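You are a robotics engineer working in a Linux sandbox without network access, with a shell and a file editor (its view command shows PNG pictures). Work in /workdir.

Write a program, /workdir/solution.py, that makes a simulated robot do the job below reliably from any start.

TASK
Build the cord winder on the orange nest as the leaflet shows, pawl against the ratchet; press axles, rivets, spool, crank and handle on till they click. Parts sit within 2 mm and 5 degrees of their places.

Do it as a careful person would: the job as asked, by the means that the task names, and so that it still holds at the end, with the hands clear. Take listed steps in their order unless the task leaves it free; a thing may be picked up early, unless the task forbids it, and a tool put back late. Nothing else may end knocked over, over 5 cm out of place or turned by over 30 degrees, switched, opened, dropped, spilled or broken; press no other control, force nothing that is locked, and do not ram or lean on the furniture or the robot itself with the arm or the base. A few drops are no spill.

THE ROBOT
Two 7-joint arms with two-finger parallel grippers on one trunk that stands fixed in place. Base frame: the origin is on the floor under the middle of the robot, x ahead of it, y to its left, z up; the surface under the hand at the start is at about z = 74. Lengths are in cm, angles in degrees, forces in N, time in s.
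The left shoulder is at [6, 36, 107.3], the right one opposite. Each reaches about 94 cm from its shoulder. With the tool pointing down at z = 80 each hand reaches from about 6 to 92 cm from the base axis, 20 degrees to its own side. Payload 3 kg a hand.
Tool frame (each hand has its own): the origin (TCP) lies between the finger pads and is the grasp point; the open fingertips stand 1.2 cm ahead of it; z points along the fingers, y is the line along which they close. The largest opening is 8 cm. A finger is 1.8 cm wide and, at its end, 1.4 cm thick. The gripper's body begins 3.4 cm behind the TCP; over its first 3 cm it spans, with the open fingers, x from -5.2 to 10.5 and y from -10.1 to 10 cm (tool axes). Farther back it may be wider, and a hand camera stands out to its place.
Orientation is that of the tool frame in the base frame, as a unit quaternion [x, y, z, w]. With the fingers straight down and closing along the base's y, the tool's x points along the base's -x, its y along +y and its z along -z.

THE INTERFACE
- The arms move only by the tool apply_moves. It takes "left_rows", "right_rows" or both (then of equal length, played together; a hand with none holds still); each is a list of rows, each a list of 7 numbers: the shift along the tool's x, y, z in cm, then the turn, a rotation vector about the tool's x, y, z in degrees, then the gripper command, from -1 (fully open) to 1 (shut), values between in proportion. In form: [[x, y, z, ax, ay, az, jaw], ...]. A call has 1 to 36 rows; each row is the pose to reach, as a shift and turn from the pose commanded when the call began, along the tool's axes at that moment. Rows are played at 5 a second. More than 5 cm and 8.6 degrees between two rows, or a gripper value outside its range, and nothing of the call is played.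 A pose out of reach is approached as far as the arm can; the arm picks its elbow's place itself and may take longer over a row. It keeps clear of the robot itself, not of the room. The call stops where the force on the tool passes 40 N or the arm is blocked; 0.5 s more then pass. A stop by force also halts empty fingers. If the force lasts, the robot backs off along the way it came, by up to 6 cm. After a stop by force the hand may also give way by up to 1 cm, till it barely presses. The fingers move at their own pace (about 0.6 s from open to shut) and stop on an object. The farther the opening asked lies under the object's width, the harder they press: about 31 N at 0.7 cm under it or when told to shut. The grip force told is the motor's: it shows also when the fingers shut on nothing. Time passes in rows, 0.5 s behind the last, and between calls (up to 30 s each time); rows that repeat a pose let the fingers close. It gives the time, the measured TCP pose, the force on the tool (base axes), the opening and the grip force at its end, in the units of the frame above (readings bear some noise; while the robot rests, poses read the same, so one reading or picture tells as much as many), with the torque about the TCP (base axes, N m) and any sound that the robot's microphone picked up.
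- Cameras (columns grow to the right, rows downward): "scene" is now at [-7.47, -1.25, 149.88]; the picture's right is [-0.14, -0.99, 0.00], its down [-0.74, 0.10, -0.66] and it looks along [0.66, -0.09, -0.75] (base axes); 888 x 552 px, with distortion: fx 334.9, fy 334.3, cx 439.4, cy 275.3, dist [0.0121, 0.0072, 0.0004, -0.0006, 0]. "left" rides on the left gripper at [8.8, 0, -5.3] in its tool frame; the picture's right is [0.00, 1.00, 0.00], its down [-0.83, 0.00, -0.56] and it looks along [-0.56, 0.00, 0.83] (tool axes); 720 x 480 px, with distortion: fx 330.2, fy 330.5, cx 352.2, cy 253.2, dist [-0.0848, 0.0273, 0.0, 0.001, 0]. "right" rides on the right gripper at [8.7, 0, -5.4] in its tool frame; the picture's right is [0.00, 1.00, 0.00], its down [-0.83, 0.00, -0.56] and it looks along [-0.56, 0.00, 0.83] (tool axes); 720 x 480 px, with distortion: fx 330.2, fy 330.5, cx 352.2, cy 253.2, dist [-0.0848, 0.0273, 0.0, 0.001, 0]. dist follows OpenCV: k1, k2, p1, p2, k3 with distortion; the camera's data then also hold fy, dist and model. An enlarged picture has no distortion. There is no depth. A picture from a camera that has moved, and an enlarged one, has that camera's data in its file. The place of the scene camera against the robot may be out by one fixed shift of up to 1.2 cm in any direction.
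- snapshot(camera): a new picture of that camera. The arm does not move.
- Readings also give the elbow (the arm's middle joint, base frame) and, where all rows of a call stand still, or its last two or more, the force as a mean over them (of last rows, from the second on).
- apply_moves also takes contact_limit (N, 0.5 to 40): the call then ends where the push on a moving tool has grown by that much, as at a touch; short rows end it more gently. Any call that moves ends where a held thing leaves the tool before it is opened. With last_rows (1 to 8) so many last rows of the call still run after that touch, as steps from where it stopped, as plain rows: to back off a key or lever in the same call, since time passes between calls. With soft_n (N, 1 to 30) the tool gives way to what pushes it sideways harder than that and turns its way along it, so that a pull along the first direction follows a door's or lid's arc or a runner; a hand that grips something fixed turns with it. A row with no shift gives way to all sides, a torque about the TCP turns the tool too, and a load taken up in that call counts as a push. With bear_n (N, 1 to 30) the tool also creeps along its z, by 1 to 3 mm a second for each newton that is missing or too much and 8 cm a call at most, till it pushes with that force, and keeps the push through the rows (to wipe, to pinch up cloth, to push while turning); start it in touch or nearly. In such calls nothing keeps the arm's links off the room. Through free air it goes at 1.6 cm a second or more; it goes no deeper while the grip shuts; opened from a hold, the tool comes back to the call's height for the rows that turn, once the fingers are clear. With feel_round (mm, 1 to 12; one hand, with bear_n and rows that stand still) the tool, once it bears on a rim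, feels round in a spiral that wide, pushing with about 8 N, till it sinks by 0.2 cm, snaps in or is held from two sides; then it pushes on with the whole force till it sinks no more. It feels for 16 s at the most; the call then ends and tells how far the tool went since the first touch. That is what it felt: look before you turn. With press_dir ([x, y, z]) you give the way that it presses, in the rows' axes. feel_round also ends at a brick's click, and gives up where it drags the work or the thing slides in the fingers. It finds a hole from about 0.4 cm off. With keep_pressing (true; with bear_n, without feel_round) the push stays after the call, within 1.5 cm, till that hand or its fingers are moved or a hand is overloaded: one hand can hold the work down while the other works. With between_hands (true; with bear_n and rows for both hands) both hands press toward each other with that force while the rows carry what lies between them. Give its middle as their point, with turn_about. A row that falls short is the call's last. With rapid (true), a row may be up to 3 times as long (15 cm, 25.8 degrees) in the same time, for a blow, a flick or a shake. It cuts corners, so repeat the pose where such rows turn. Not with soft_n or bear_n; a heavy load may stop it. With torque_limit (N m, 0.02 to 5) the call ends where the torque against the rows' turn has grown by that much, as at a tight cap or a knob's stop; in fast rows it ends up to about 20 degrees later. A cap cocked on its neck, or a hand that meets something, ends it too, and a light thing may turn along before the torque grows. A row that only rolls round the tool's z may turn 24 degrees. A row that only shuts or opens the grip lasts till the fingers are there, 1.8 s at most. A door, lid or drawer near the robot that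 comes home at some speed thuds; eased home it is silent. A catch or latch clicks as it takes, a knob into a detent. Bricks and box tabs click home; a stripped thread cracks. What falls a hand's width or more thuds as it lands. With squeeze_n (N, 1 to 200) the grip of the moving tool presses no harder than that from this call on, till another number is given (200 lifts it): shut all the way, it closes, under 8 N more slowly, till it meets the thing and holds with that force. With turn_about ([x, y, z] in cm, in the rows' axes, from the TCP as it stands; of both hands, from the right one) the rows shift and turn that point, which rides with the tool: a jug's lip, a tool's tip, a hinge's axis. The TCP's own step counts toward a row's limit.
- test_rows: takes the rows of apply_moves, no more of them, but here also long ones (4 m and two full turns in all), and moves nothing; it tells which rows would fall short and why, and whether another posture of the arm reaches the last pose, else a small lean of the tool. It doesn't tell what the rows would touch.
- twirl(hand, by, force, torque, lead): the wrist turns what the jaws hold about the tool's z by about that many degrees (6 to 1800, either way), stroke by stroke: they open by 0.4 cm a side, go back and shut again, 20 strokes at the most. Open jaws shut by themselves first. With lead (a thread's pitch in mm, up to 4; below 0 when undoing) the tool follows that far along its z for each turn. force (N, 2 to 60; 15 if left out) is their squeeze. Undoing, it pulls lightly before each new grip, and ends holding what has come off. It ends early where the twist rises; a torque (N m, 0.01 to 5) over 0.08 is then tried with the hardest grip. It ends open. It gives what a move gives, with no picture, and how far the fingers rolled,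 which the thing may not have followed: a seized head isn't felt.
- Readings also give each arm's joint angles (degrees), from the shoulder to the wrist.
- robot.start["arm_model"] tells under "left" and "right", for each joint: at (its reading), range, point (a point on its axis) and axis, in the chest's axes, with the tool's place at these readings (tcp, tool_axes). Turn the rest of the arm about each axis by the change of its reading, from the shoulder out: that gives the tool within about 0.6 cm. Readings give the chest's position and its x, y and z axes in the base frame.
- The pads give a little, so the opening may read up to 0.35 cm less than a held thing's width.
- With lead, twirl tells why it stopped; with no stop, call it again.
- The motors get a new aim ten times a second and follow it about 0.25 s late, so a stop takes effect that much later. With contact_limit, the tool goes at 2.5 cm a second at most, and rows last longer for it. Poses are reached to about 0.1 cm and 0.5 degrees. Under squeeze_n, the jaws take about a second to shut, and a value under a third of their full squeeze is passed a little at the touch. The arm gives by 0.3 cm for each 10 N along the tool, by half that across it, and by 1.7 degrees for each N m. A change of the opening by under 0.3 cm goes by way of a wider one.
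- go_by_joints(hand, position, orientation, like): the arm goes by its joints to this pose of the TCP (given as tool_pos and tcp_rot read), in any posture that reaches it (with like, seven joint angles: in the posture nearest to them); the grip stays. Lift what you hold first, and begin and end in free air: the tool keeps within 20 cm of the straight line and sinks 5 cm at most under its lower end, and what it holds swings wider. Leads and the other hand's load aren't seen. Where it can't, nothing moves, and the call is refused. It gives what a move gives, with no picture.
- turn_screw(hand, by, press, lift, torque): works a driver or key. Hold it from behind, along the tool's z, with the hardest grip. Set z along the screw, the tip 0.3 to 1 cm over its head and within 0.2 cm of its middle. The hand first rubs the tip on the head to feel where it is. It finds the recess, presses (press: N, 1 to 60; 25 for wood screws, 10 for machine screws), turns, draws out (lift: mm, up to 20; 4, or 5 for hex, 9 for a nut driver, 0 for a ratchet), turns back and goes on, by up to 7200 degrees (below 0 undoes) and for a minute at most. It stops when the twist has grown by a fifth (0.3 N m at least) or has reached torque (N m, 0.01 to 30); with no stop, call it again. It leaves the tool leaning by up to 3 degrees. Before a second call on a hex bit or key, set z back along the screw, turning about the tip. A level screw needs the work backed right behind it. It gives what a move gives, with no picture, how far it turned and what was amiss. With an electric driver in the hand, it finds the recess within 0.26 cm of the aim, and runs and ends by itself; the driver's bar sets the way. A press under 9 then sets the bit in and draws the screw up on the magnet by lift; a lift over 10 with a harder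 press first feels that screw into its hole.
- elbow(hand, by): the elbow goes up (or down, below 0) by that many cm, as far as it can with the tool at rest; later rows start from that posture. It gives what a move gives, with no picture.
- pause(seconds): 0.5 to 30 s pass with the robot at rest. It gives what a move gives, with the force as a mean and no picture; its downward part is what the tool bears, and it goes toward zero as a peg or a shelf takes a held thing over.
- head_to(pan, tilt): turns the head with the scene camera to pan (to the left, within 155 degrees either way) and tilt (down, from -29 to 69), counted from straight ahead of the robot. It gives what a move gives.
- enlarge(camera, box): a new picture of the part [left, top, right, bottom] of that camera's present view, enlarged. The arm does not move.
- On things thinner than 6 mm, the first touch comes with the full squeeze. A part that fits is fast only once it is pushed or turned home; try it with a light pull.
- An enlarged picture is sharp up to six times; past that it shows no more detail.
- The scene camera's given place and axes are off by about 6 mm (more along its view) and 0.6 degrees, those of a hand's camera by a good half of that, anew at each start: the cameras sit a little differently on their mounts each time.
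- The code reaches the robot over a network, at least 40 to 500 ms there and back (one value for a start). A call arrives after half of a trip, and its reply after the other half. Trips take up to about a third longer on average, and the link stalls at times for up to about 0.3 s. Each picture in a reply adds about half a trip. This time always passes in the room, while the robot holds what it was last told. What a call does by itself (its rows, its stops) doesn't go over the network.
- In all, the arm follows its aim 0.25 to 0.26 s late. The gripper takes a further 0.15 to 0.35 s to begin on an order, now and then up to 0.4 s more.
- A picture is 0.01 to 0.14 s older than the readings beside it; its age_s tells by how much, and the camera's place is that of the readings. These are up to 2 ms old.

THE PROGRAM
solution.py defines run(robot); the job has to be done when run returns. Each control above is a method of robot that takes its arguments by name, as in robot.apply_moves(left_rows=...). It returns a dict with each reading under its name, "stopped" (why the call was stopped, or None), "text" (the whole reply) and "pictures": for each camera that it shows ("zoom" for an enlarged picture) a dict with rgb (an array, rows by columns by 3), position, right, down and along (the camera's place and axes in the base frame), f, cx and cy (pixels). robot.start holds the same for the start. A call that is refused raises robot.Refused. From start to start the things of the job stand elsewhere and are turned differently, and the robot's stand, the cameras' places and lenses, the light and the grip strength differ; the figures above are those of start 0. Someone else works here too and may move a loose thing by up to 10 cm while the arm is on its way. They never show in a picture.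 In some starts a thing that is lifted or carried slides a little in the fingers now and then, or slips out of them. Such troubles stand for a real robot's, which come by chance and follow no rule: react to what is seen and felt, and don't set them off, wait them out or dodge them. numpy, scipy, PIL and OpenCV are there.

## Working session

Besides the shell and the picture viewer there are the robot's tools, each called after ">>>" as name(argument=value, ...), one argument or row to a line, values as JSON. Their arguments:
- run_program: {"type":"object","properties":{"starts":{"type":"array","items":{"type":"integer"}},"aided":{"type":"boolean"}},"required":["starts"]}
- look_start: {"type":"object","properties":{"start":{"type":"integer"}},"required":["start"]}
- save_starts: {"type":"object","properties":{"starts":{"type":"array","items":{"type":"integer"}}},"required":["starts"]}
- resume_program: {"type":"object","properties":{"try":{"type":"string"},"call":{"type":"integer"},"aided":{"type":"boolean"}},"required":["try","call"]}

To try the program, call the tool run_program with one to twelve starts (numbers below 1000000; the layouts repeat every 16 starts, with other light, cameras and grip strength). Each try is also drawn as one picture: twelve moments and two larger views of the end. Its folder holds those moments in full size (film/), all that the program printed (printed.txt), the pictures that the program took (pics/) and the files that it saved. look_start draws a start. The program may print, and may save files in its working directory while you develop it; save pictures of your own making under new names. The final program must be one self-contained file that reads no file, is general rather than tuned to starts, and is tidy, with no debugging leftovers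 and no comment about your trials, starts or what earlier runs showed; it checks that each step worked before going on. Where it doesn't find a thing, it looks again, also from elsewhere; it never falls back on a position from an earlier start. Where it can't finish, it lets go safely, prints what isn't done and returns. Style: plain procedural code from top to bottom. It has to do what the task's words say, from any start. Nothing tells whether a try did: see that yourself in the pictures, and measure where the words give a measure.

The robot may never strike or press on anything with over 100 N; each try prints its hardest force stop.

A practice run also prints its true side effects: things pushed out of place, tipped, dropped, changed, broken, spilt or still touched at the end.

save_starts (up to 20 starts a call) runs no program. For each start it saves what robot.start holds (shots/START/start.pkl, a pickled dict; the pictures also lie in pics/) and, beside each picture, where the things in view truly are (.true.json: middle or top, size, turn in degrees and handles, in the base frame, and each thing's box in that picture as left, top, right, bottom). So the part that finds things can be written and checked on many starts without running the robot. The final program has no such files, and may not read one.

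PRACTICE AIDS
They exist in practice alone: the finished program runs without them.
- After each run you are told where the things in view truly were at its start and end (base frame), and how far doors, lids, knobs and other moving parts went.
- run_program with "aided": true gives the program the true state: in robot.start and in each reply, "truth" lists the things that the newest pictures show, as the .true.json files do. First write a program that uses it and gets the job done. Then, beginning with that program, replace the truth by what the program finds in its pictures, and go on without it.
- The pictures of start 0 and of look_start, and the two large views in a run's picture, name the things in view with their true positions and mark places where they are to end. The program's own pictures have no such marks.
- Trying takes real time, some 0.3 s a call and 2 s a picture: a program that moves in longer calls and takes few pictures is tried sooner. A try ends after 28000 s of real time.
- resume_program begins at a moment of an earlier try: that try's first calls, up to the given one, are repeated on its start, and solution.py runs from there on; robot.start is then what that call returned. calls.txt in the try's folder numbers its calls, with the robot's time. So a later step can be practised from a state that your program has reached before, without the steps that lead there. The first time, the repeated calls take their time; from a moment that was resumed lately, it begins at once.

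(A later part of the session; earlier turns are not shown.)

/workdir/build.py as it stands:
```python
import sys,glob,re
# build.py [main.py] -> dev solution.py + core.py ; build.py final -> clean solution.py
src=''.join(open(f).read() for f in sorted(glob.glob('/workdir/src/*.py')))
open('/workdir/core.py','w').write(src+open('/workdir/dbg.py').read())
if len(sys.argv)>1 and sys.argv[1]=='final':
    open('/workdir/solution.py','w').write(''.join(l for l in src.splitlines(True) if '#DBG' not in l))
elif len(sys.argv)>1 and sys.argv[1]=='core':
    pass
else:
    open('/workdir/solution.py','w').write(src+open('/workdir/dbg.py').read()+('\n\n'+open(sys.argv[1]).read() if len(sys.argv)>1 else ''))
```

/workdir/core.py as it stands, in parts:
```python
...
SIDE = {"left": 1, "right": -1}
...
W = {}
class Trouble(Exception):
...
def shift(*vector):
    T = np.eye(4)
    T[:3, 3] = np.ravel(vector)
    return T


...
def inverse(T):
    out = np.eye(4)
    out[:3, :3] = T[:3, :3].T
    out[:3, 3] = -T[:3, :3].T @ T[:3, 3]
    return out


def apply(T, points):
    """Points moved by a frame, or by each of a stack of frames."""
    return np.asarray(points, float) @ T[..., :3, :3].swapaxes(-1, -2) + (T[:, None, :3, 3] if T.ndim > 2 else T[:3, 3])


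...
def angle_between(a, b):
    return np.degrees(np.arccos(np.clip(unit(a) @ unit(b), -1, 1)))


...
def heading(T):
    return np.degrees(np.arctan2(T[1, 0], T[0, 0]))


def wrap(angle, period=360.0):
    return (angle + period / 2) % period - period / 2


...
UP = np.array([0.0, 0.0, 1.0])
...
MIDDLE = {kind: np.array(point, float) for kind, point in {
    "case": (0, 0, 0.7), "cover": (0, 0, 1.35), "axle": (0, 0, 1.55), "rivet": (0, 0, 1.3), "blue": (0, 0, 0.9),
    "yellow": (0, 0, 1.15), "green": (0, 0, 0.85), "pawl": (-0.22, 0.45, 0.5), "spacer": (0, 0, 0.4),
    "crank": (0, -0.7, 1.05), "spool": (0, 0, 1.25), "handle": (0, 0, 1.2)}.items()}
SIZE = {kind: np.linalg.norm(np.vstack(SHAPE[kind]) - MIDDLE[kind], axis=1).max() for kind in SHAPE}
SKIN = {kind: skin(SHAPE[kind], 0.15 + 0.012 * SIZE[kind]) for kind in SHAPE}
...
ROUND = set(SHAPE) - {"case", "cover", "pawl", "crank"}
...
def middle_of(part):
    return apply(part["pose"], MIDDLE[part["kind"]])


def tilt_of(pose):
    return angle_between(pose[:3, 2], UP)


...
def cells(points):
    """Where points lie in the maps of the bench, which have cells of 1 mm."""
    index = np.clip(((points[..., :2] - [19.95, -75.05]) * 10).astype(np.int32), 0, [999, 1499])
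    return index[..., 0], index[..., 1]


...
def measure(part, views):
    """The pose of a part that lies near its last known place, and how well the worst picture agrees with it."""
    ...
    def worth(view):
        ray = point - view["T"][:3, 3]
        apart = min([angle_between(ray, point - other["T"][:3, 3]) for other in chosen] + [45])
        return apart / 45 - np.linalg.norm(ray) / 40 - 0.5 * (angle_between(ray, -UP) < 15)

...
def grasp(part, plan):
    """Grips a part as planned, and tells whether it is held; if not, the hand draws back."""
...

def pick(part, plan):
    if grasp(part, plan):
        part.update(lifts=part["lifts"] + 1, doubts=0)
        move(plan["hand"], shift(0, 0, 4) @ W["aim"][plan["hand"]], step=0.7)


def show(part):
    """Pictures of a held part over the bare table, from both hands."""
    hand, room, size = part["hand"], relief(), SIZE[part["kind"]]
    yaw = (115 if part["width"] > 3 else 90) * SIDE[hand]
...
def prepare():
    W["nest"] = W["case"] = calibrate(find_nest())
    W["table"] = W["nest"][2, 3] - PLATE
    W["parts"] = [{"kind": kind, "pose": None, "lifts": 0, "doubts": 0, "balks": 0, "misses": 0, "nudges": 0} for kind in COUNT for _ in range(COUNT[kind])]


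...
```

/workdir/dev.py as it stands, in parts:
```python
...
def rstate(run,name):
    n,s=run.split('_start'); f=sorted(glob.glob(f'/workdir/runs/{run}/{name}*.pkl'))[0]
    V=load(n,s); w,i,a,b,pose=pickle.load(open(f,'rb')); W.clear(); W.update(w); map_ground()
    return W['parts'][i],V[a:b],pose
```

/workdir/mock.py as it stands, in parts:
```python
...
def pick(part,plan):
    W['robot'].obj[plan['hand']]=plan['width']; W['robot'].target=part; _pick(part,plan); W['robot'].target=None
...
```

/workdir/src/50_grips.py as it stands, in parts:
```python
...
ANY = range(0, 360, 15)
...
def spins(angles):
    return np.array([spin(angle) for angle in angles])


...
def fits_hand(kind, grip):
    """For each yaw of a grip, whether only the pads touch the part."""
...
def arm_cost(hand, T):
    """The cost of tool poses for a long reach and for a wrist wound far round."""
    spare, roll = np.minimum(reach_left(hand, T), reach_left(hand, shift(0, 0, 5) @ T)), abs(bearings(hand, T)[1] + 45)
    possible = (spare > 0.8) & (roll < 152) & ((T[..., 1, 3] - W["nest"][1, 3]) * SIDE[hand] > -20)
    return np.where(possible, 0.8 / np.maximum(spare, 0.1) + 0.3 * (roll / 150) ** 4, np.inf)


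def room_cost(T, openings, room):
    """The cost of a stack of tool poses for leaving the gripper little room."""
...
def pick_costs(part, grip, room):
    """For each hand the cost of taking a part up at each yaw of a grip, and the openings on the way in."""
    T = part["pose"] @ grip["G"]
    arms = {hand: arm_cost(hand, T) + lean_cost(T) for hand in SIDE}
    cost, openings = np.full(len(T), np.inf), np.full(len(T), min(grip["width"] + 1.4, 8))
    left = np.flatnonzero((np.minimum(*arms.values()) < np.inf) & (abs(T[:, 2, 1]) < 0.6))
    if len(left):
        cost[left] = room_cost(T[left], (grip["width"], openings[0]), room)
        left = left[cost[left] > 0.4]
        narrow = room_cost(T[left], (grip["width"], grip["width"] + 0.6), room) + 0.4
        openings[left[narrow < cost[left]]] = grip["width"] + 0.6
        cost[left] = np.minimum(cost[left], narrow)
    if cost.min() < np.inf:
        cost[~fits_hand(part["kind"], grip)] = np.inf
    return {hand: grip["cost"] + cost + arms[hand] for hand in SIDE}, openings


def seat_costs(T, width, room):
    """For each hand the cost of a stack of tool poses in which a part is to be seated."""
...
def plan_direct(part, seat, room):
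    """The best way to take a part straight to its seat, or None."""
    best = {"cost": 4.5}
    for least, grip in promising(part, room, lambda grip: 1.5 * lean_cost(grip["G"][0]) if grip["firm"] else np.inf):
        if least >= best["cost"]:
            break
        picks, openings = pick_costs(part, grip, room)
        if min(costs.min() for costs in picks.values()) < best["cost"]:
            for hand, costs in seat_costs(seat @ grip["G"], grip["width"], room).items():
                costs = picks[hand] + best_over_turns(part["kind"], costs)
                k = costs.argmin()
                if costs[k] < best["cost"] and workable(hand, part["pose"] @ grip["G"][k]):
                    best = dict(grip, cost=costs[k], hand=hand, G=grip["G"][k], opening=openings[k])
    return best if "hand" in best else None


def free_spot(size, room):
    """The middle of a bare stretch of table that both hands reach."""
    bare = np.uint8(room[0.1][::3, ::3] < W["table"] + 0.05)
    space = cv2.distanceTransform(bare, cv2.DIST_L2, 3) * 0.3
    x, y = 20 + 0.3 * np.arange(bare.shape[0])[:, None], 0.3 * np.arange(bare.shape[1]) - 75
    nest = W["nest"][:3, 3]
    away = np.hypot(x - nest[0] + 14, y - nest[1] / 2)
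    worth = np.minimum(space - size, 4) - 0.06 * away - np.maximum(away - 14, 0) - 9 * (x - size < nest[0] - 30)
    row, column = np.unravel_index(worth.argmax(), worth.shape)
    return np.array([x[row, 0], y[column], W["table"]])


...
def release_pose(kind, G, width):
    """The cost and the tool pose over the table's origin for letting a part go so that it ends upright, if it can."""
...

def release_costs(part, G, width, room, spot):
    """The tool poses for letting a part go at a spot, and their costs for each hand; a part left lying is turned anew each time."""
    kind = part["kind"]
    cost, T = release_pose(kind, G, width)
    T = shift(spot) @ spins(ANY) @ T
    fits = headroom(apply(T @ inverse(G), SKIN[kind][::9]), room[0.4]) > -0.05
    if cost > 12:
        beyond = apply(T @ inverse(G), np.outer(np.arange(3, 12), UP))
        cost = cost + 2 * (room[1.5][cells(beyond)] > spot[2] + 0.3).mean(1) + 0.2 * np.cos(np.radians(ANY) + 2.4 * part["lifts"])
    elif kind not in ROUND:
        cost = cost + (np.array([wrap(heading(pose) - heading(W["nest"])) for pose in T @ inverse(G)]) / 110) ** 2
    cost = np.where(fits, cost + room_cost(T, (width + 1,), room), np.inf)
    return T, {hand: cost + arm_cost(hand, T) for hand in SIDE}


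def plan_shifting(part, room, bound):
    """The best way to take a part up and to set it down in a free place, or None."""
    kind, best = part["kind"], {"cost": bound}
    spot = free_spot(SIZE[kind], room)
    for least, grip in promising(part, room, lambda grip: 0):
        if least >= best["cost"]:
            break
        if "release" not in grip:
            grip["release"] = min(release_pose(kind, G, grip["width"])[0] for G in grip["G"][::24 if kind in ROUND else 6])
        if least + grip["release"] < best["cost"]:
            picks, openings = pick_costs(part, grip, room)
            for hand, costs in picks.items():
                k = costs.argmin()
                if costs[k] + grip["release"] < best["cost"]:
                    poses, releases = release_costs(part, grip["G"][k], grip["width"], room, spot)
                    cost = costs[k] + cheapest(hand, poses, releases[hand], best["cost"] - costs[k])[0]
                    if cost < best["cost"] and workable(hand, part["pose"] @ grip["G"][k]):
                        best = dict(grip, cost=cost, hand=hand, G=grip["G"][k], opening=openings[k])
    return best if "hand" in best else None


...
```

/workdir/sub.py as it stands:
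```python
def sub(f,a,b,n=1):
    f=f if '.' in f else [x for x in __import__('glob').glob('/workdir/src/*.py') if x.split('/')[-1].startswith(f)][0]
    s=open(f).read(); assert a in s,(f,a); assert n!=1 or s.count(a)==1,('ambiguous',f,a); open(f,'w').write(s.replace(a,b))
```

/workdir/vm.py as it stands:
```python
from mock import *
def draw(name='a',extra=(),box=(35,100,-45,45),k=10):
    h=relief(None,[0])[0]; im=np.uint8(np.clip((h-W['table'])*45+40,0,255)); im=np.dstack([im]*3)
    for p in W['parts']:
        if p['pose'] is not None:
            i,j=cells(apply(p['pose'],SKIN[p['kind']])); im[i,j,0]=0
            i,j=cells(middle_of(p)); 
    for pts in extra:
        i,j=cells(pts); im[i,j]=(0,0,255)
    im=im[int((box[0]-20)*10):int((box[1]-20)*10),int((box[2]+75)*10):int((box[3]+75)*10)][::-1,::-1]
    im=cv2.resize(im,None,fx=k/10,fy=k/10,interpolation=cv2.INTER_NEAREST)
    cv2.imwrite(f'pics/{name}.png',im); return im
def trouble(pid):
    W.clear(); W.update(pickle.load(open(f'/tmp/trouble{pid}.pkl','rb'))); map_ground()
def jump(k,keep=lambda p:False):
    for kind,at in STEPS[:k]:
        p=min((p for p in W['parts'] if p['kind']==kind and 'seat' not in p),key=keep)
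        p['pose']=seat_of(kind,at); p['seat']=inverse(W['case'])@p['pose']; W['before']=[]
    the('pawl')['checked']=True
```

```bash
cd /workdir && grep -n "free_spot" src/* mock.py mc.py vm.py && cat mock.py | head -150
```

```text
src/50_grips.py:173:def free_spot(size, room):
src/50_grips.py:224:    spot = free_spot(SIZE[kind], room)
src/60_handling.py:117:    spot = free_spot(4, room)
src/60_handling.py:179:    poses, costs = release_costs(part, part["grip"], part["width"], room, free_spot(SIZE[part["kind"]], room))
src/60_handling.py:197:    pose = meeting_pose(hand, part["grip"], G, free_spot(2, room))
"""Kinematic mock: runs the whole state machine on a layout without physics or pictures."""
from dev import *
import sys,copy,traceback
C=core
class Mock:
    class Refused(Exception): pass
    def __init__(s,start):
        s.start=start; s.T={}; s.j={}; s.w={h:8. for h in SIDE}; s.n=0; s.heard=''; s.truth=None; s.obj={h:0 for h in SIDE}
        for h in SIDE:
            s.T[h]=tool_frame([44,38*SIDE[h],104]); s.j[h]=posture(h,s.T[h])
    def reply(s):
        s.n+=1; r={'stopped':None,'clock':s.n,'heard':s.heard}; s.heard=''
        for h in SIDE:
            r.update({h+'_tool_pos':s.T[h][:3,3].copy(),h+'_tcp_rot':Rotation.from_matrix(s.T[h][:3,:3]).as_quat(),h+'_force':[0,0,0],h+'_grip_width':s.w[h],h+'_joint angles':s.j[h]})
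        return r
    def check(s,h,T,what):
        room=s.room; pts=apply(T,gripper_skin(s.w[h]))
        hr=headroom(pts,room); g=gap_between(pts[::2],apply(s.T[OTHER[h]],gripper_skin(s.w[OTHER[h]]))[::2])
        if hr<-0.05 and not s.__dict__.get('touch'): say('!! HIT',what,h,np.round(T[:3,3],1),round(hr,2))
        if g<0.15: say('!! HANDS',what,h,round(g,2))
    def apply_moves(s,left_rows=None,right_rows=None,**o):
        h='left' if left_rows else 'right'; rows=left_rows or right_rows; T0=s.T[h]; prev=np.zeros(6)
        s.room=relief(s.__dict__.get('target'),[0.0])[0.0]
        for r in rows:
            if np.linalg.norm(np.array(r[:3])-prev[:3])>5 or np.linalg.norm(rotation_of(inverse(turn(prev[3:]))@turn(r[3:6])))>8.6: raise s.Refused('row too long')
            prev=np.array(r[:6]); T=T0@shift(r[:3])@turn(r[3:6]); s.w[h]=max((1-r[6])*4,s.obj[h] if r[6]>0.99 else 0); s.check(h,T,'row')
        j=posture(h,T,0)
        if j is None: say('!! ROW OUT OF REACH',h,np.round(T[:3,3],1))
        else: s.j[h]=j
        s.T[h]=T; return s.reply()
    def go_by_joints(s,hand,position,orientation,like):
        T=shift(position); T[:3,:3]=Rotation.from_quat(orientation).as_matrix(); s.room=relief(None,[0.0])[0.0]
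        for q in np.linspace(s.j[hand],like,8)[1:]: s.check(hand,arm_frames(hand,q)[0],'travel')
        s.T[hand]=T; s.j[hand]=np.array(like); return s.reply()
    def pause(s,seconds): return s.reply()
OUT=[]
def say(*a):
    t=' '.join(map(str,a))
    if not OUT or OUT[-1][:14]!=t[:14] or t[0]!='!': OUT.append(t)
def lg(*a):
    if a[0] in('PICK',) and sum(o.startswith(a[1]+':') for o in OUT)>4+2*COUNT[a[1]]: say('LOOP'); pickle.dump({k:v for k,v in W.items() if k!='ground'},open(f'/tmp/trouble{os.getpid()}.pkl','wb')); raise SystemExit
    if a[0] in('PICK',): say(a[1]+':'+a[2][0]+'%.1f'%a[4]+('/%d'%a[8] if a[8] else ''))
    elif a[0] in('SET DOWN',): say('down%.1f'%a[2])
    elif a[0]=='TROUBLE': say(*a,[f.name for f in traceback.extract_tb(sys.exc_info()[2])][2:]); pickle.dump({k:v for k,v in W.items() if k!='ground'},open(f'/tmp/trouble{os.getpid()}.pkl','wb')); raise SystemExit(' '.join(OUT))
    elif a[0] in('HANDOVER','DRAG','PUSH DOWN','REFUSED'): say(*a[:3])
C.log=lg; C.log_hand=C.record=C.keep=lambda *a:None; C.versus_truth=lambda *a:''
C.shoot=lambda cam,*a:{'hands':[(tool(cam),0)],'camera':cam}
C.mark_change=lambda *a:None
C.still_there=lambda *a:True
def measure(part,views):
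    p=part['pose']; k=part['kind']
    if 'dropped' in part:
        del part['dropped']
        for _ in range(6 * (not on_nest(part))): p=settled(k,p)
    if k=='spacer' and tilt_of(p)>90: p=p@shift(0,0,.8)@turn([180,0,0])
    if k in ROUND:
        p=p@spin(np.random.rand()*360)
        p=squared(p)
        if k in TOOTHED: p=p@spin((np.random.rand()-.5)*PITCH[k])
    return p,1
C.measure=measure
C.pose_in_hand=lambda part,views:(views[0]['hands'][0][0]@inverse(part['grip']),1)
C.seen_on_seat=lambda part,seat,views:(inverse(seat)@part['pose'],1)
def accept(part,seat,offset,views): part['pose']=seat@spin(heading(offset)); part['seat']=inverse(W['case'])@part['pose']; W['before']=[]
C.accept=accept
def sink(hand,T):
    play(hand,[T]); p=held(hand)
    if not p or p['kind'] in CLICKING: W['clicks']+=1
    return 0
C.sink=sink
_pick,_let,_sg,_drag=C.pick,C.let_go,C.second_grip,C.drag
def pick(part,plan):
    W['robot'].obj[plan['hand']]=plan['width']; W['robot'].target=part; _pick(part,plan); W['robot'].target=None
def let_go(hand,o):
    p=held(hand); W['robot'].target=p; W['robot'].obj[hand]=0
    if p: p['dropped']=1
    _let(hand,o); W['robot'].target=None
def second_grip(G,*a):
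    r=_sg(G,*a)
    for h in SIDE:
        if held(h): W['robot'].obj[OTHER[h]]=r[2]
    return r
def drag(part,plan):
    W['robot'].obj={h:0 for h in SIDE}; W['robot'].target=part; r=_drag(part,plan); W['robot'].target=None
    if part['nudges']>7: say('NUDGE LOOP'); raise SystemExit
    if part['kind']!='cover':
        m=middle_of(part); room=relief(part,[0])[0]
        for _ in range(30):
            P=shift(m+np.r_[np.random.randn(2)*0.2,0])@spin(np.random.randn()*25)@shift(-m)@part['pose']
            if headroom(apply(P,SKIN[part['kind']]),room)>-0.1: part['pose']=P; break
        part['pose']=shift(0,0,-max(headroom(apply(part['pose'],SKIN[part['kind']]),room),0))@part['pose']
C.pick,C.let_go,C.second_grip,C.drag=pick,let_go,second_grip,drag
def nobench(): W['searches']+=1
C.search_bench=nobench
def setup(s):
    W.clear(); W.update(pickle.load(open(f'pics/W{s}.pkl','rb'))); map_ground()
    for p in W['parts']: p.update(lifts=0,doubts=0,balks=0,misses=0,nudges=0)
    for p in W['parts']:
        if p['kind']=='spacer' and s in(13,15) and np.linalg.norm(middle_of(p)[:2]-({13:[73,28.5],15:[53.6,10.4]}[s]))<1:
            p['pose']=shift(*{13:[73,28.5],15:[53.6,10.4]}[s],W['table']+0.6)@spin({13:0,15:90}[s])@turn([90,0,0])@shift(0,0,-0.4)
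        if p['kind']=='case' and s==6: p['pose']=p['pose']@spin(180)
    R=W['robot']=Mock(None); W.update(reply=R.reply(),clicks=0,searches=0,case=W['nest'],opening={h:8. for h in SIDE}); W['aim']={h:tool(h) for h in SIDE}
    return R
if __name__=='__main__':
  for s in map(int,sys.argv[1:]):
    R=setup(s); t=time.time(); del OUT[:]
    try:
        for st in STEPS: install(*st); say('|')
        finish()
    except Exception as e: say('FAILED',repr(e))
    except SystemExit: say('/tmp/trouble%d.pkl'%os.getpid())
    print(s,f'{time.time()-t:.0f}s',R.n,' '.join(OUT),flush=True)
```

```bash
cd /workdir && python3 - <<'E'
from sub import sub
sub('50','''def free_spot(size, room):
    """The middle of a bare stretch of table that both hands reach."""''','''def free_spots(size, room):
    """The middles of three bare stretches of table that both hands reach, the best first."""''')
sub('50','''    row, column = np.unravel_index(worth.argmax(), worth.shape)
    return np.array([x[row, 0], y[column], W["table"]])''','''    spots = []
    for _ in range(3):
        row, column = np.unravel_index(worth.argmax(), worth.shape)
        spots.append([x[row, 0], y[column], W["table"]])
        worth[np.hypot(x - x[row], y - y[column]) < 5] = -np.inf
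    return np.array(spots)''')
s=open('src/50_grips.py').read()
a=s.index('def release_costs'); b=s.index('def plan_shifting')
s=s[:a]+'''def release_costs(part, G, width, room, spots):
    """The tool poses for letting a part go at some spots, and their costs for each hand; the same way twice costs more."""
    kind = part["kind"]
    cost, T = release_pose(kind, G, width)
    T = np.vstack([shift(spot) @ spins(ANY) @ T for spot in spots])
    poses, topples = T @ inverse(G), cost > 12
    under = cells(apply(poses, SKIN[kind][::9]))
    cost = cost + np.repeat(0.4 * np.arange(3) + (np.linalg.norm((spots - middle_of(part))[:, :2], axis=1) < 2.5), len(ANY))
    cost += 0.6 * (room[0.8][under].max(1) > W["table"] + 0.1)
    if topples:
        beyond = room[1.5][cells(apply(poses, np.outer(np.arange(3, 12), UP)))]
        cost += 2 * (beyond > W["table"] + 0.3).mean(1) + 0.2 * np.cos(np.radians([*ANY] * 3) + 2.4 * part["lifts"])
    elif kind not in ROUND:
        cost += (np.array([wrap(heading(pose) - heading(W["nest"])) for pose in poses]) / 110) ** 2
    cost = np.where(room[0.4][under].max(1) < W["table"] + 0.1, cost + room_cost(T, (width + 1,), room), np.inf)
    return T, {hand: cost + arm_cost(hand, T) for hand in SIDE}


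'''+s[b:]
open('src/50_grips.py','w').write(s)
sub('50','spot = free_spot(SIZE[kind], room)','spots = free_spots(SIZE[kind], room)')
sub('50','grip["width"], room, spot)','grip["width"], room, spots)')
sub('60','spot = free_spot(4, room)','spot = free_spots(4, room)[0]')
sub('60','free_spot(SIZE[part["kind"]], room))','free_spots(SIZE[part["kind"]], room))')
sub('60','free_spot(2, room))','free_spots(2, room)[0])')
sub('50','''        cost[~fits_hand(part["kind"], grip)] = np.inf
''','''        cost[~fits_hand(part["kind"], grip)] = np.inf
    for tried in part["tried"]:
        offset = inverse(shift(middle_of(part)) @ tried) @ T
        cost += 0.8 * ((np.linalg.norm(offset[:, :3, 3], axis=1) < 0.35) & (abs(offset[:, 1, 1]) > 0.94) & (offset[:, 2, 2] > 0.98))
''')
sub('50','''                    best = dict(grip, cost=costs[k], hand=hand, G=grip["G"][k], opening=openings[k])''','''                    best = dict(grip, cost=costs[k], hand=hand, G=grip["G"][k], opening=openings[k], direct=True)''')
sub('60','''def pick(part, plan):
    if grasp(part, plan):
        part.update(lifts=part["lifts"] + 1, doubts=0)
''','''def pick(part, plan):
    """Takes a part up; a grip that fails, or that is to be the last, is noted so that another comes next."""
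    tried = shift(-middle_of(part)) @ part["pose"] @ plan["G"]
    gripped = grasp(part, plan)
    if "direct" in plan or not gripped:
        part["tried"].append(tried)
    if gripped:
        part.update(lifts=part["lifts"] + 1, doubts=0)
''')
sub('70','''    W["parts"] = [{"kind": kind, "pose": None, "lifts": 0, "doubts": 0, "balks": 0, "misses": 0, "nudges": 0} for kind in COUNT for _ in range(COUNT[kind])]''','''    W["parts"] = [{"kind": kind, "pose": None, "tried": [], "lifts": 0, "doubts": 0, "balks": 0, "misses": 0, "nudges": 0}
                  for kind in COUNT for _ in range(COUNT[kind])]''')
sub('mock.py','p.update(lifts=0,','p.update(tried=[],lifts=0,')
E
python3 build.py core > /dev/null; cat runmock.sh; nproc; (timeout 3000 ./runmock.sh 0 1 2 3 4 5 6 7 8 9 10 11 12 13 14 15 >/dev/null 2>&1 &) ; sleep 420; cut -c1-700 /tmp/mock.txt
```

```text
#!/bin/bash
# runmock.sh layouts... (two at a time), output in /tmp/mock.txt
rm -f /tmp/mock.txt; echo "$@" | tr ' ' '\n' | OMP_NUM_THREADS=1 OPENBLAS_NUM_THREADS=1 xargs -P2 -I{} sh -c 'timeout 500 python3 mock.py {} >> /tmp/mock.txt 2>&1'
2
0 93s 919 blue:r0.4 down0.0 spacer:r1.7 down0.2 case:l3.9/15 | axle:l0.5 | axle:r0.4 | axle:l0.5 | axle:l0.5 | blue:l0.9/15 | yellow:r1.2/20 | pawl:l2.1 | green:r1.2 | spacer:r2.1 | spacer:l2.1 | cover:r1.0 | rivet:r4.3/16 HANDOVER rivet 2.28 | rivet:l1.6 | rivet:l1.5 | rivet:l2.8 | crank:l4.1/21 down1.8 crank:l1.2 | spool:r0.5 | handle:r1.2 |
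1 101s 980 spacer:l1.5 down0.2 green:r1.1 down0.0 case:l1.2 down0.0 case:r1.1 | axle:l0.5 | axle:r0.5 | axle:l0.5 | axle:l0.6 | blue:l0.9 | yellow:r0.9 | pawl:l2.2 | green:l1.2 | spacer:l2.1 | spacer:l2.1 | DRAG cover 4.5 cover:r1.0 | rivet:l3.5/1 HANDOVER rivet 2.27 | rivet:r2.0 | rivet:l1.5 | rivet:l1.6 | crank:r4.5/21 down2.4 crank:r1.2 | spool:r0.6 | handle:r1.0/15 |
2 95s 919 spool:r13.7/4 down13.1 case:l1.3 down0.0 case:l1.1 | axle:l0.5 | axle:l0.5 | axle:l0.5 | axle:l0.6 | blue:r1.0 | yellow:r1.0 | pawl:l2.1/15 | green:l1.2 | spacer:l2.1 | spacer:r2.1 | DRAG cover 3.5 cover:r1.4 down0.0 cover:r0.5 | rivet:l1.5 | rivet:r1.7 | rivet:l1.5 | rivet:l2.4/15 | crank:r1.3 | spool:l4.9 HANDOVER spool 2.99 | handle:l0.6 |
3 90s 865 green:r1.1 down0.0 spacer:r1.7 down0.2 case:l1.4 down0.2 case:l1.1 | axle:l0.5 | axle:l0.5 | axle:l0.4 | axle:l0.5 | blue:r0.9 | yellow:r1.0/15 | pawl:l2.2/15 | green:r1.1 | spacer:r2.1 | spacer:r2.1 | cover:r0.6 | rivet:r1.6 | rivet:r1.5 | rivet:l1.6 | rivet:l1.6 | crank:r1.2 | spool:r0.5 | handle:l0.7 |
4 102s 988 handle:r0.5 down0.0 yellow:r0.7/14 down0.2 case:l2.7/15 down0.7 case:r1.2 | axle:r1.2/15 | axle:l3.8/8 HANDOVER axle 1.4 | axle:l1.1/15 | axle:l1.2/15 | blue:r1.1/15 | yellow:r0.9 | pawl:l2.6/15 down0.2 pawl:r2.0/15 | green:r1.2 | spacer:l2.5 | spacer:l2.9/15 | DRAG cover 4.5 cover:r1.6/15 | rivet:l1.6 | rivet:r1.5 | rivet:l1.6 | rivet:l3.8/10 HANDOVER rivet 2.32 | crank:r1.3 | spool:r0.9 | handle:r0.6 |
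5 101s 965 spacer:l1.6 down0.2 crank:r1.9/15 down0.2 case:l1.2 down0.0 case:r1.1 | axle:l14.2/8 HANDOVER axle inf down13.0 axle:l0.5 | axle:l0.5 | axle:l3.3/6 HANDOVER axle 1.01 | axle:l0.6 | blue:l1.0 | yellow:r0.9 | pawl:l2.1/15 | green:l1.2 | spacer:l2.1 | spacer:r2.1 | cover:r1.0 | rivet:l2.2 | rivet:l2.3/15 | rivet:l1.5 | rivet:l3.6/8 HANDOVER rivet 2.24 | crank:r1.2 | spool:r0.5 | handle:l0.6 |
6 96s 913 yellow:r0.4 down0.0 case:r1.2 down0.1 case:r1.1 | axle:r0.5 | axle:r14.1/14 HANDOVER axle inf down13.0 axle:l3.3/6 HANDOVER axle 0.99 | axle:r1.7/15 | axle:l0.7 | blue:r0.9 | yellow:r0.9 | pawl:l2.2 | green:r1.2 | spacer:l2.2 | spacer:l3.5/15 | DRAG cover 4.5 cover:r0.8 | rivet:l2.0 | rivet:r2.7/15 | rivet:l2.0 | rivet:l2.1 | crank:r1.2 | spool:r0.7 | handle:l0.6 |
7 101s 928 yellow:r0.4 down0.0 green:r1.2 down0.0 case:l1.2 down0.0 case:r1.1 | axle:r0.5 | axle:r0.4 | axle:l4.5/2 HANDOVER axle 2.03 | axle:l0.6 | blue:r0.9 | yellow:r0.9 | pawl:l6.2/22 down0.7 pawl:r2.0/15 | green:r1.1 | spacer:l2.1 | spacer:l2.2 | cover:r2.8/15 | rivet:r2.4/15 | rivet:r1.5 | rivet:l2.2/15 | rivet:r4.1/30 | crank:r1.2 | spool:r0.5 | handle:r0.6 |
```

```bash
cd /workdir && sleep 400; cut -c1-700 /tmp/mock.txt | tail -8; pgrep -f mock.py
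```

```text
8 95s 915 blue:r0.4 down0.0 case:l1.3 down0.0 case:r1.1 | axle:l0.5 | axle:r13.7 HANDOVER axle inf down13.0 axle:r0.5 | axle:l3.3/6 HANDOVER axle 0.99 | axle:l1.1/15 | blue:r0.9 | yellow:r1.0 | pawl:l2.2 | green:r1.6/15 | spacer:r2.3 | spacer:l2.4 | cover:r3.5/15 | rivet:l2.0 | rivet:r1.5 | rivet:l1.7 | rivet:l1.7 | crank:r1.4 | spool:r0.7 | handle:r0.9 |
9 110s 1020 yellow:r0.5 down0.0 case:l1.5/15 down0.2 case:r1.1 | rivet:l15.5/15 down13.0 DRAG axle 12.0 axle:r0.5 | axle:r4.3/15 HANDOVER axle 1.18 | axle:r0.4 | axle:l0.7 | blue:r1.0 | yellow:r0.9 | pawl:l2.4 | green:r1.2 | spacer:r4.1/15 down0.2 spacer:r2.3 | spacer:r2.1 | DRAG cover 4.5 cover:r0.6 | rivet:l1.6 | rivet:l3.4 HANDOVER rivet 2.23 | rivet:l1.7 | rivet:l1.8 | crank:r3.6/15 | spool:r0.5 | handle:r0.6 |
11 89s 904 case:l1.7/15 down0.2 case:r1.1 | axle:r4.2/4 HANDOVER axle 1.27 | axle:l3.9/6 HANDOVER axle 1.28 | axle:r0.5 | axle:l1.0/15 | blue:r0.6 | yellow:r1.0 | pawl:l1.5/15 down0.3 pawl:r2.1/15 | green:r1.2 | spacer:l2.3 | spacer:l4.4/30 | cover:r1.9/15 | rivet:r1.6 | rivet:r1.7 | rivet:l1.6 | rivet:l2.4/15 | crank:r1.2 | spool:r1.0/15 | handle:l0.7 |
10 114s 1014 spacer:l1.5 down0.2 yellow:r0.5 down0.0 green:l1.9/11 down0.5 case:l1.5 down0.3 case:r1.1 | axle:l0.5 | axle:l0.5 | axle:r0.5 | axle:l0.5 | blue:r1.0/15 | yellow:r0.9 | pawl:r2.2 | green:l1.2 | spacer:l2.2 | spacer:r2.1 | cover:r3.1/30 | rivet:l1.5 | rivet:l3.5/4 HANDOVER rivet 2.25 | rivet:l14.0/1 HANDOVER rivet inf down13.0 rivet:l3.9 HANDOVER rivet 2.39 | rivet:l1.8 | crank:l1.2 | spool:r0.5 | handle:l0.8 |
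12 93s 923 green:r1.2 down0.0 case:l1.2 down0.0 case:r1.1 | axle:l0.5 | axle:l0.5 | axle:l0.4 | axle:l0.5 | blue:r1.0 | yellow:r1.3/15 | pawl:l2.3 | green:l1.2 | spacer:l2.8/15 | spacer:l2.1 | cover:l2.0/15 | rivet:l1.6 | rivet:l1.5 | rivet:l1.5 | rivet:l2.5/22 down0.3 rivet:r1.5 | crank:r1.2/6 down0.0 crank:l1.2 | spool:r0.8/7 | handle:l0.6 |
13 104s 983 green:r1.3 down0.0 spool:l0.6 down0.1 case:l2.5/15 down1.1 case:r1.1 | axle:r0.7 | axle:r1.1/15 | axle:l0.6 | axle:l0.7 | blue:l1.0 | yellow:r1.0 | pawl:r2.1/15 | green:r1.2 | spacer:l2.2 | spacer:l15.9 HANDOVER spacer inf down13.1 spacer:r3.4/21 down2.0 spacer:r2.1 | DRAG cover 4.0 cover:r1.7/15 | rivet:l2.4 | rivet:r2.4/15 | rivet:r1.6 | rivet:l1.7 | crank:r1.3 | spool:r0.5 | handle:l0.7 |
14 89s 913 blue:l0.4 down0.0 handle:r0.5 down0.0 case:l1.2 down0.0 case:l1.1 | axle:l0.5 | axle:l0.4 | axle:l4.0/5 HANDOVER axle 1.34 | axle:l0.5 | blue:l0.9 | yellow:r0.9 | pawl:l2.2 | green:l1.2 | spacer:l2.1 | spacer:l2.3 | cover:r0.9/15 | rivet:l1.5 | rivet:l2.2/15 | rivet:l1.6 | rivet:l3.9/15 | crank:r1.9/13 | spool:r0.8 | handle:l0.6 |
15 89s 883 case:l1.2 down0.1 case:l1.1 | axle:l0.5 | axle:l0.4 | axle:l0.5 | axle:l1.0/15 | blue:r1.0 | yellow:r0.9 | pawl:l2.1/15 | green:r1.2 | spacer:l16.4 HANDOVER spacer inf down13.0 spacer:r3.4/21 down2.0 spacer:l2.1 | spacer:l2.2 | DRAG cover 2.0 cover:r2.5/15 | rivet:l1.5 | rivet:r1.5 | rivet:l1.5 | rivet:l1.5 | crank:r1.2 | spool:r0.6 | handle:l0.6 |
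```

```bash
cd /workdir && mkdir -p pics/bak && cp pics/W*.pkl pics/bak/ && export OMP_NUM_THREADS=1 OPENBLAS_NUM_THREADS=1 && (timeout 1100 python3 ev_survey.py 0 1 2 3 4 5 6 7 > /tmp/s1.txt 2>&1 &) ; timeout 570 python3 ev_survey.py 8 9 10 11 12 13 14 15 > /tmp/s2.txt 2>&1; cat /tmp/s1.txt /tmp/s2.txt
```

```text
0 42s sp 0 0.99; ha 0 1.00; cr 90 0.90
1 39s sp 0 0.99; ha 0 0.98; cr 90 0.90
2 48s sp 2 0.94; ha 0 0.95; cr 0 0.95
3 50s sp 0 0.98; ha 0 0.97; cr 0 0.93
4 40s sp 0 0.97; ha 0 0.90; cr 0 0.90
5 42s sp 0 0.99; ha 0 0.99; cr 0 0.93
6 43s case@[72.1, -7.9] e0.1 tilt0+0 yaw-180 s1.01; sp 0 0.99; ha 0 0.95; cr 0 0.81
8 48s sp 0 0.99; ha 0 0.98; cr 0 0.78
9 39s sp 0 0.99; ha 0 0.97; cr 0 0.94
10 43s sp 0 1.00; ha 0 0.97; cr 0 0.94
11 49s sp 0 1.00; ha 0 0.98; cr 0 0.95
12 49s sp 0 0.84; ha 0 0.97; cr 0 0.75
13 43s spacer@[73.0, 28.5] e0.2 tilt90-90 yaw+0 s0.93; sp 0 0.99; ha 0 0.99; cr 0 0.95
14 41s sp 0 0.99; ha 0 0.89; cr 28 0.84
15 36s spacer@[53.6, 10.4] e0.2 tilt90-90 yaw+0 s0.88; sp 0 0.98; ha 0 0.97; cr 0 0.91
```

```bash
cd /workdir && cat > t4.py <<'E'
from dev import *
import sys
core.log=lambda *a:None
for f in sorted(sum((glob.glob(f'runs/{r}/o*_near_*.pkl') for r in sys.argv[1:]),[])):
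    kind=f.split('_')[-1][:-4]
    run,name=f.split('/')[1:]
    part,views,old=rstate(run,name[:4]+'_near')
    pose,score=measure(part,views); d=inverse(old)@pose
    dm=np.linalg.norm(apply(old,MIDDLE[kind])-apply(pose,MIDDLE[kind])); da=angle_between(old[:3,2],pose[:3,2])
    if dm>0.08 or da>3 or kind=='cover' or score<0.55: print(run,name[:4],kind,round(score,2),round(dm,2),round(da),round(tilt_of(old)),round(tilt_of(pose)),flush=True)
E
export OMP_NUM_THREADS=1 OPENBLAS_NUM_THREADS=1; (timeout 560 python3 t4.py 027_start32 027_start36 026_start30 026_start37 > /tmp/s1.txt 2>&1 &) ; timeout 560 python3 t4.py 027_start47 027_start41 026_start40 > /tmp/s2.txt 2>&1; sleep 20; cat /tmp/s1.txt /tmp/s2.txt
```

```text
026_start30 o043 handle 0.04 0.22 0 0 0
026_start30 o147 green 0.71 0.1 0 0 0
026_start30 o174 cover 0.84 0.0 0 0 0
026_start30 o177 cover 0.83 0.0 0 0 0
026_start30 o180 cover 0.86 0.0 0 0 0
026_start30 o183 cover 0.84 0.0 0 0 0
026_start37 o155 cover 0.85 0.0 0 0 0
027_start32 o153 cover 0.76 0.0 0 0 0
027_start32 o212 crank 0.1 0.57 167 18 158
027_start32 o223 spool 0.01 0.0 0 0 0
027_start36 o071 axle 0.56 0.12 7 96 101
027_start36 o160 cover 0.78 0.0 0 0 0
027_start36 o163 cover 0.88 0.0 0 0 0
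027_start36 o166 cover 0.83 0.0 0 0 0
027_start36 o169 cover 0.88 0.0 0 0 0
027_start36 o172 cover 0.88 0.0 0 0 0
026_start40 o047 case 0.44 0.0 0 0 0
026_start40 o051 case 0.5 0.0 0 0 0
026_start40 o055 case 0.53 0.0 0 0 0
026_start40 o063 case 0.97 0.5 0 0 0
026_start40 o170 cover 0.86 0.0 0 0 0
026_start40 o176 cover 0.8 0.0 0 0 0
027_start41 o081 axle 0.01 0.0 0 0 0
027_start41 o090 axle 0.34 0.66 37 53 60
027_start41 o123 axle 0.01 0.0 0 0 0
027_start41 o224 cover 0.75 0.0 0 0 0
027_start41 o227 cover 0.84 0.0 0 0 0
027_start41 o271 rivet 0.37 0.0 2 0 2
027_start41 o298 spool 0.03 0.41 0 0 0
027_start41 o301 spool 0.04 0.22 0 0 0
027_start41 o304 spool 0.04 0.17 0 0 0
027_start41 o307 spool 0.05 0.14 0 0 0
027_start41 o310 spool 0.06 0.11 0 0 0
027_start41 o313 spool 0.03 0.19 0 0 0
027_start41 o316 spool 0.06 0.19 0 0 0
027_start47 o165 spacer 0.8 0.0 180 90 90
027_start47 o171 spacer 0.82 0.0 180 90 90
027_start47 o195 cover 0.8 0.0 0 0 0
027_start47 o198 cover 0.77 0.0 0 0 0
```

```bash
cd /workdir && python3 build.py m.py && cat m.py
```

```text
import resource
def main():
    if "nest" not in W:
        prepare()
        log("nest", W["nest"][:3, 3], heading(W["nest"]))
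    for k, step in enumerate(STEPS):
        if k < W.get("done", 0): continue
        install(*step)
        W["done"] = k + 1
        dump("s%d" % k)
        log("RSS", resource.getrusage(resource.RUSAGE_SELF).ru_maxrss // 1024, "cpu", round(_time.process_time()))
    print("ALL DONE")

def run(robot):
    begin(robot)
    guarded(main)
    finish()
```

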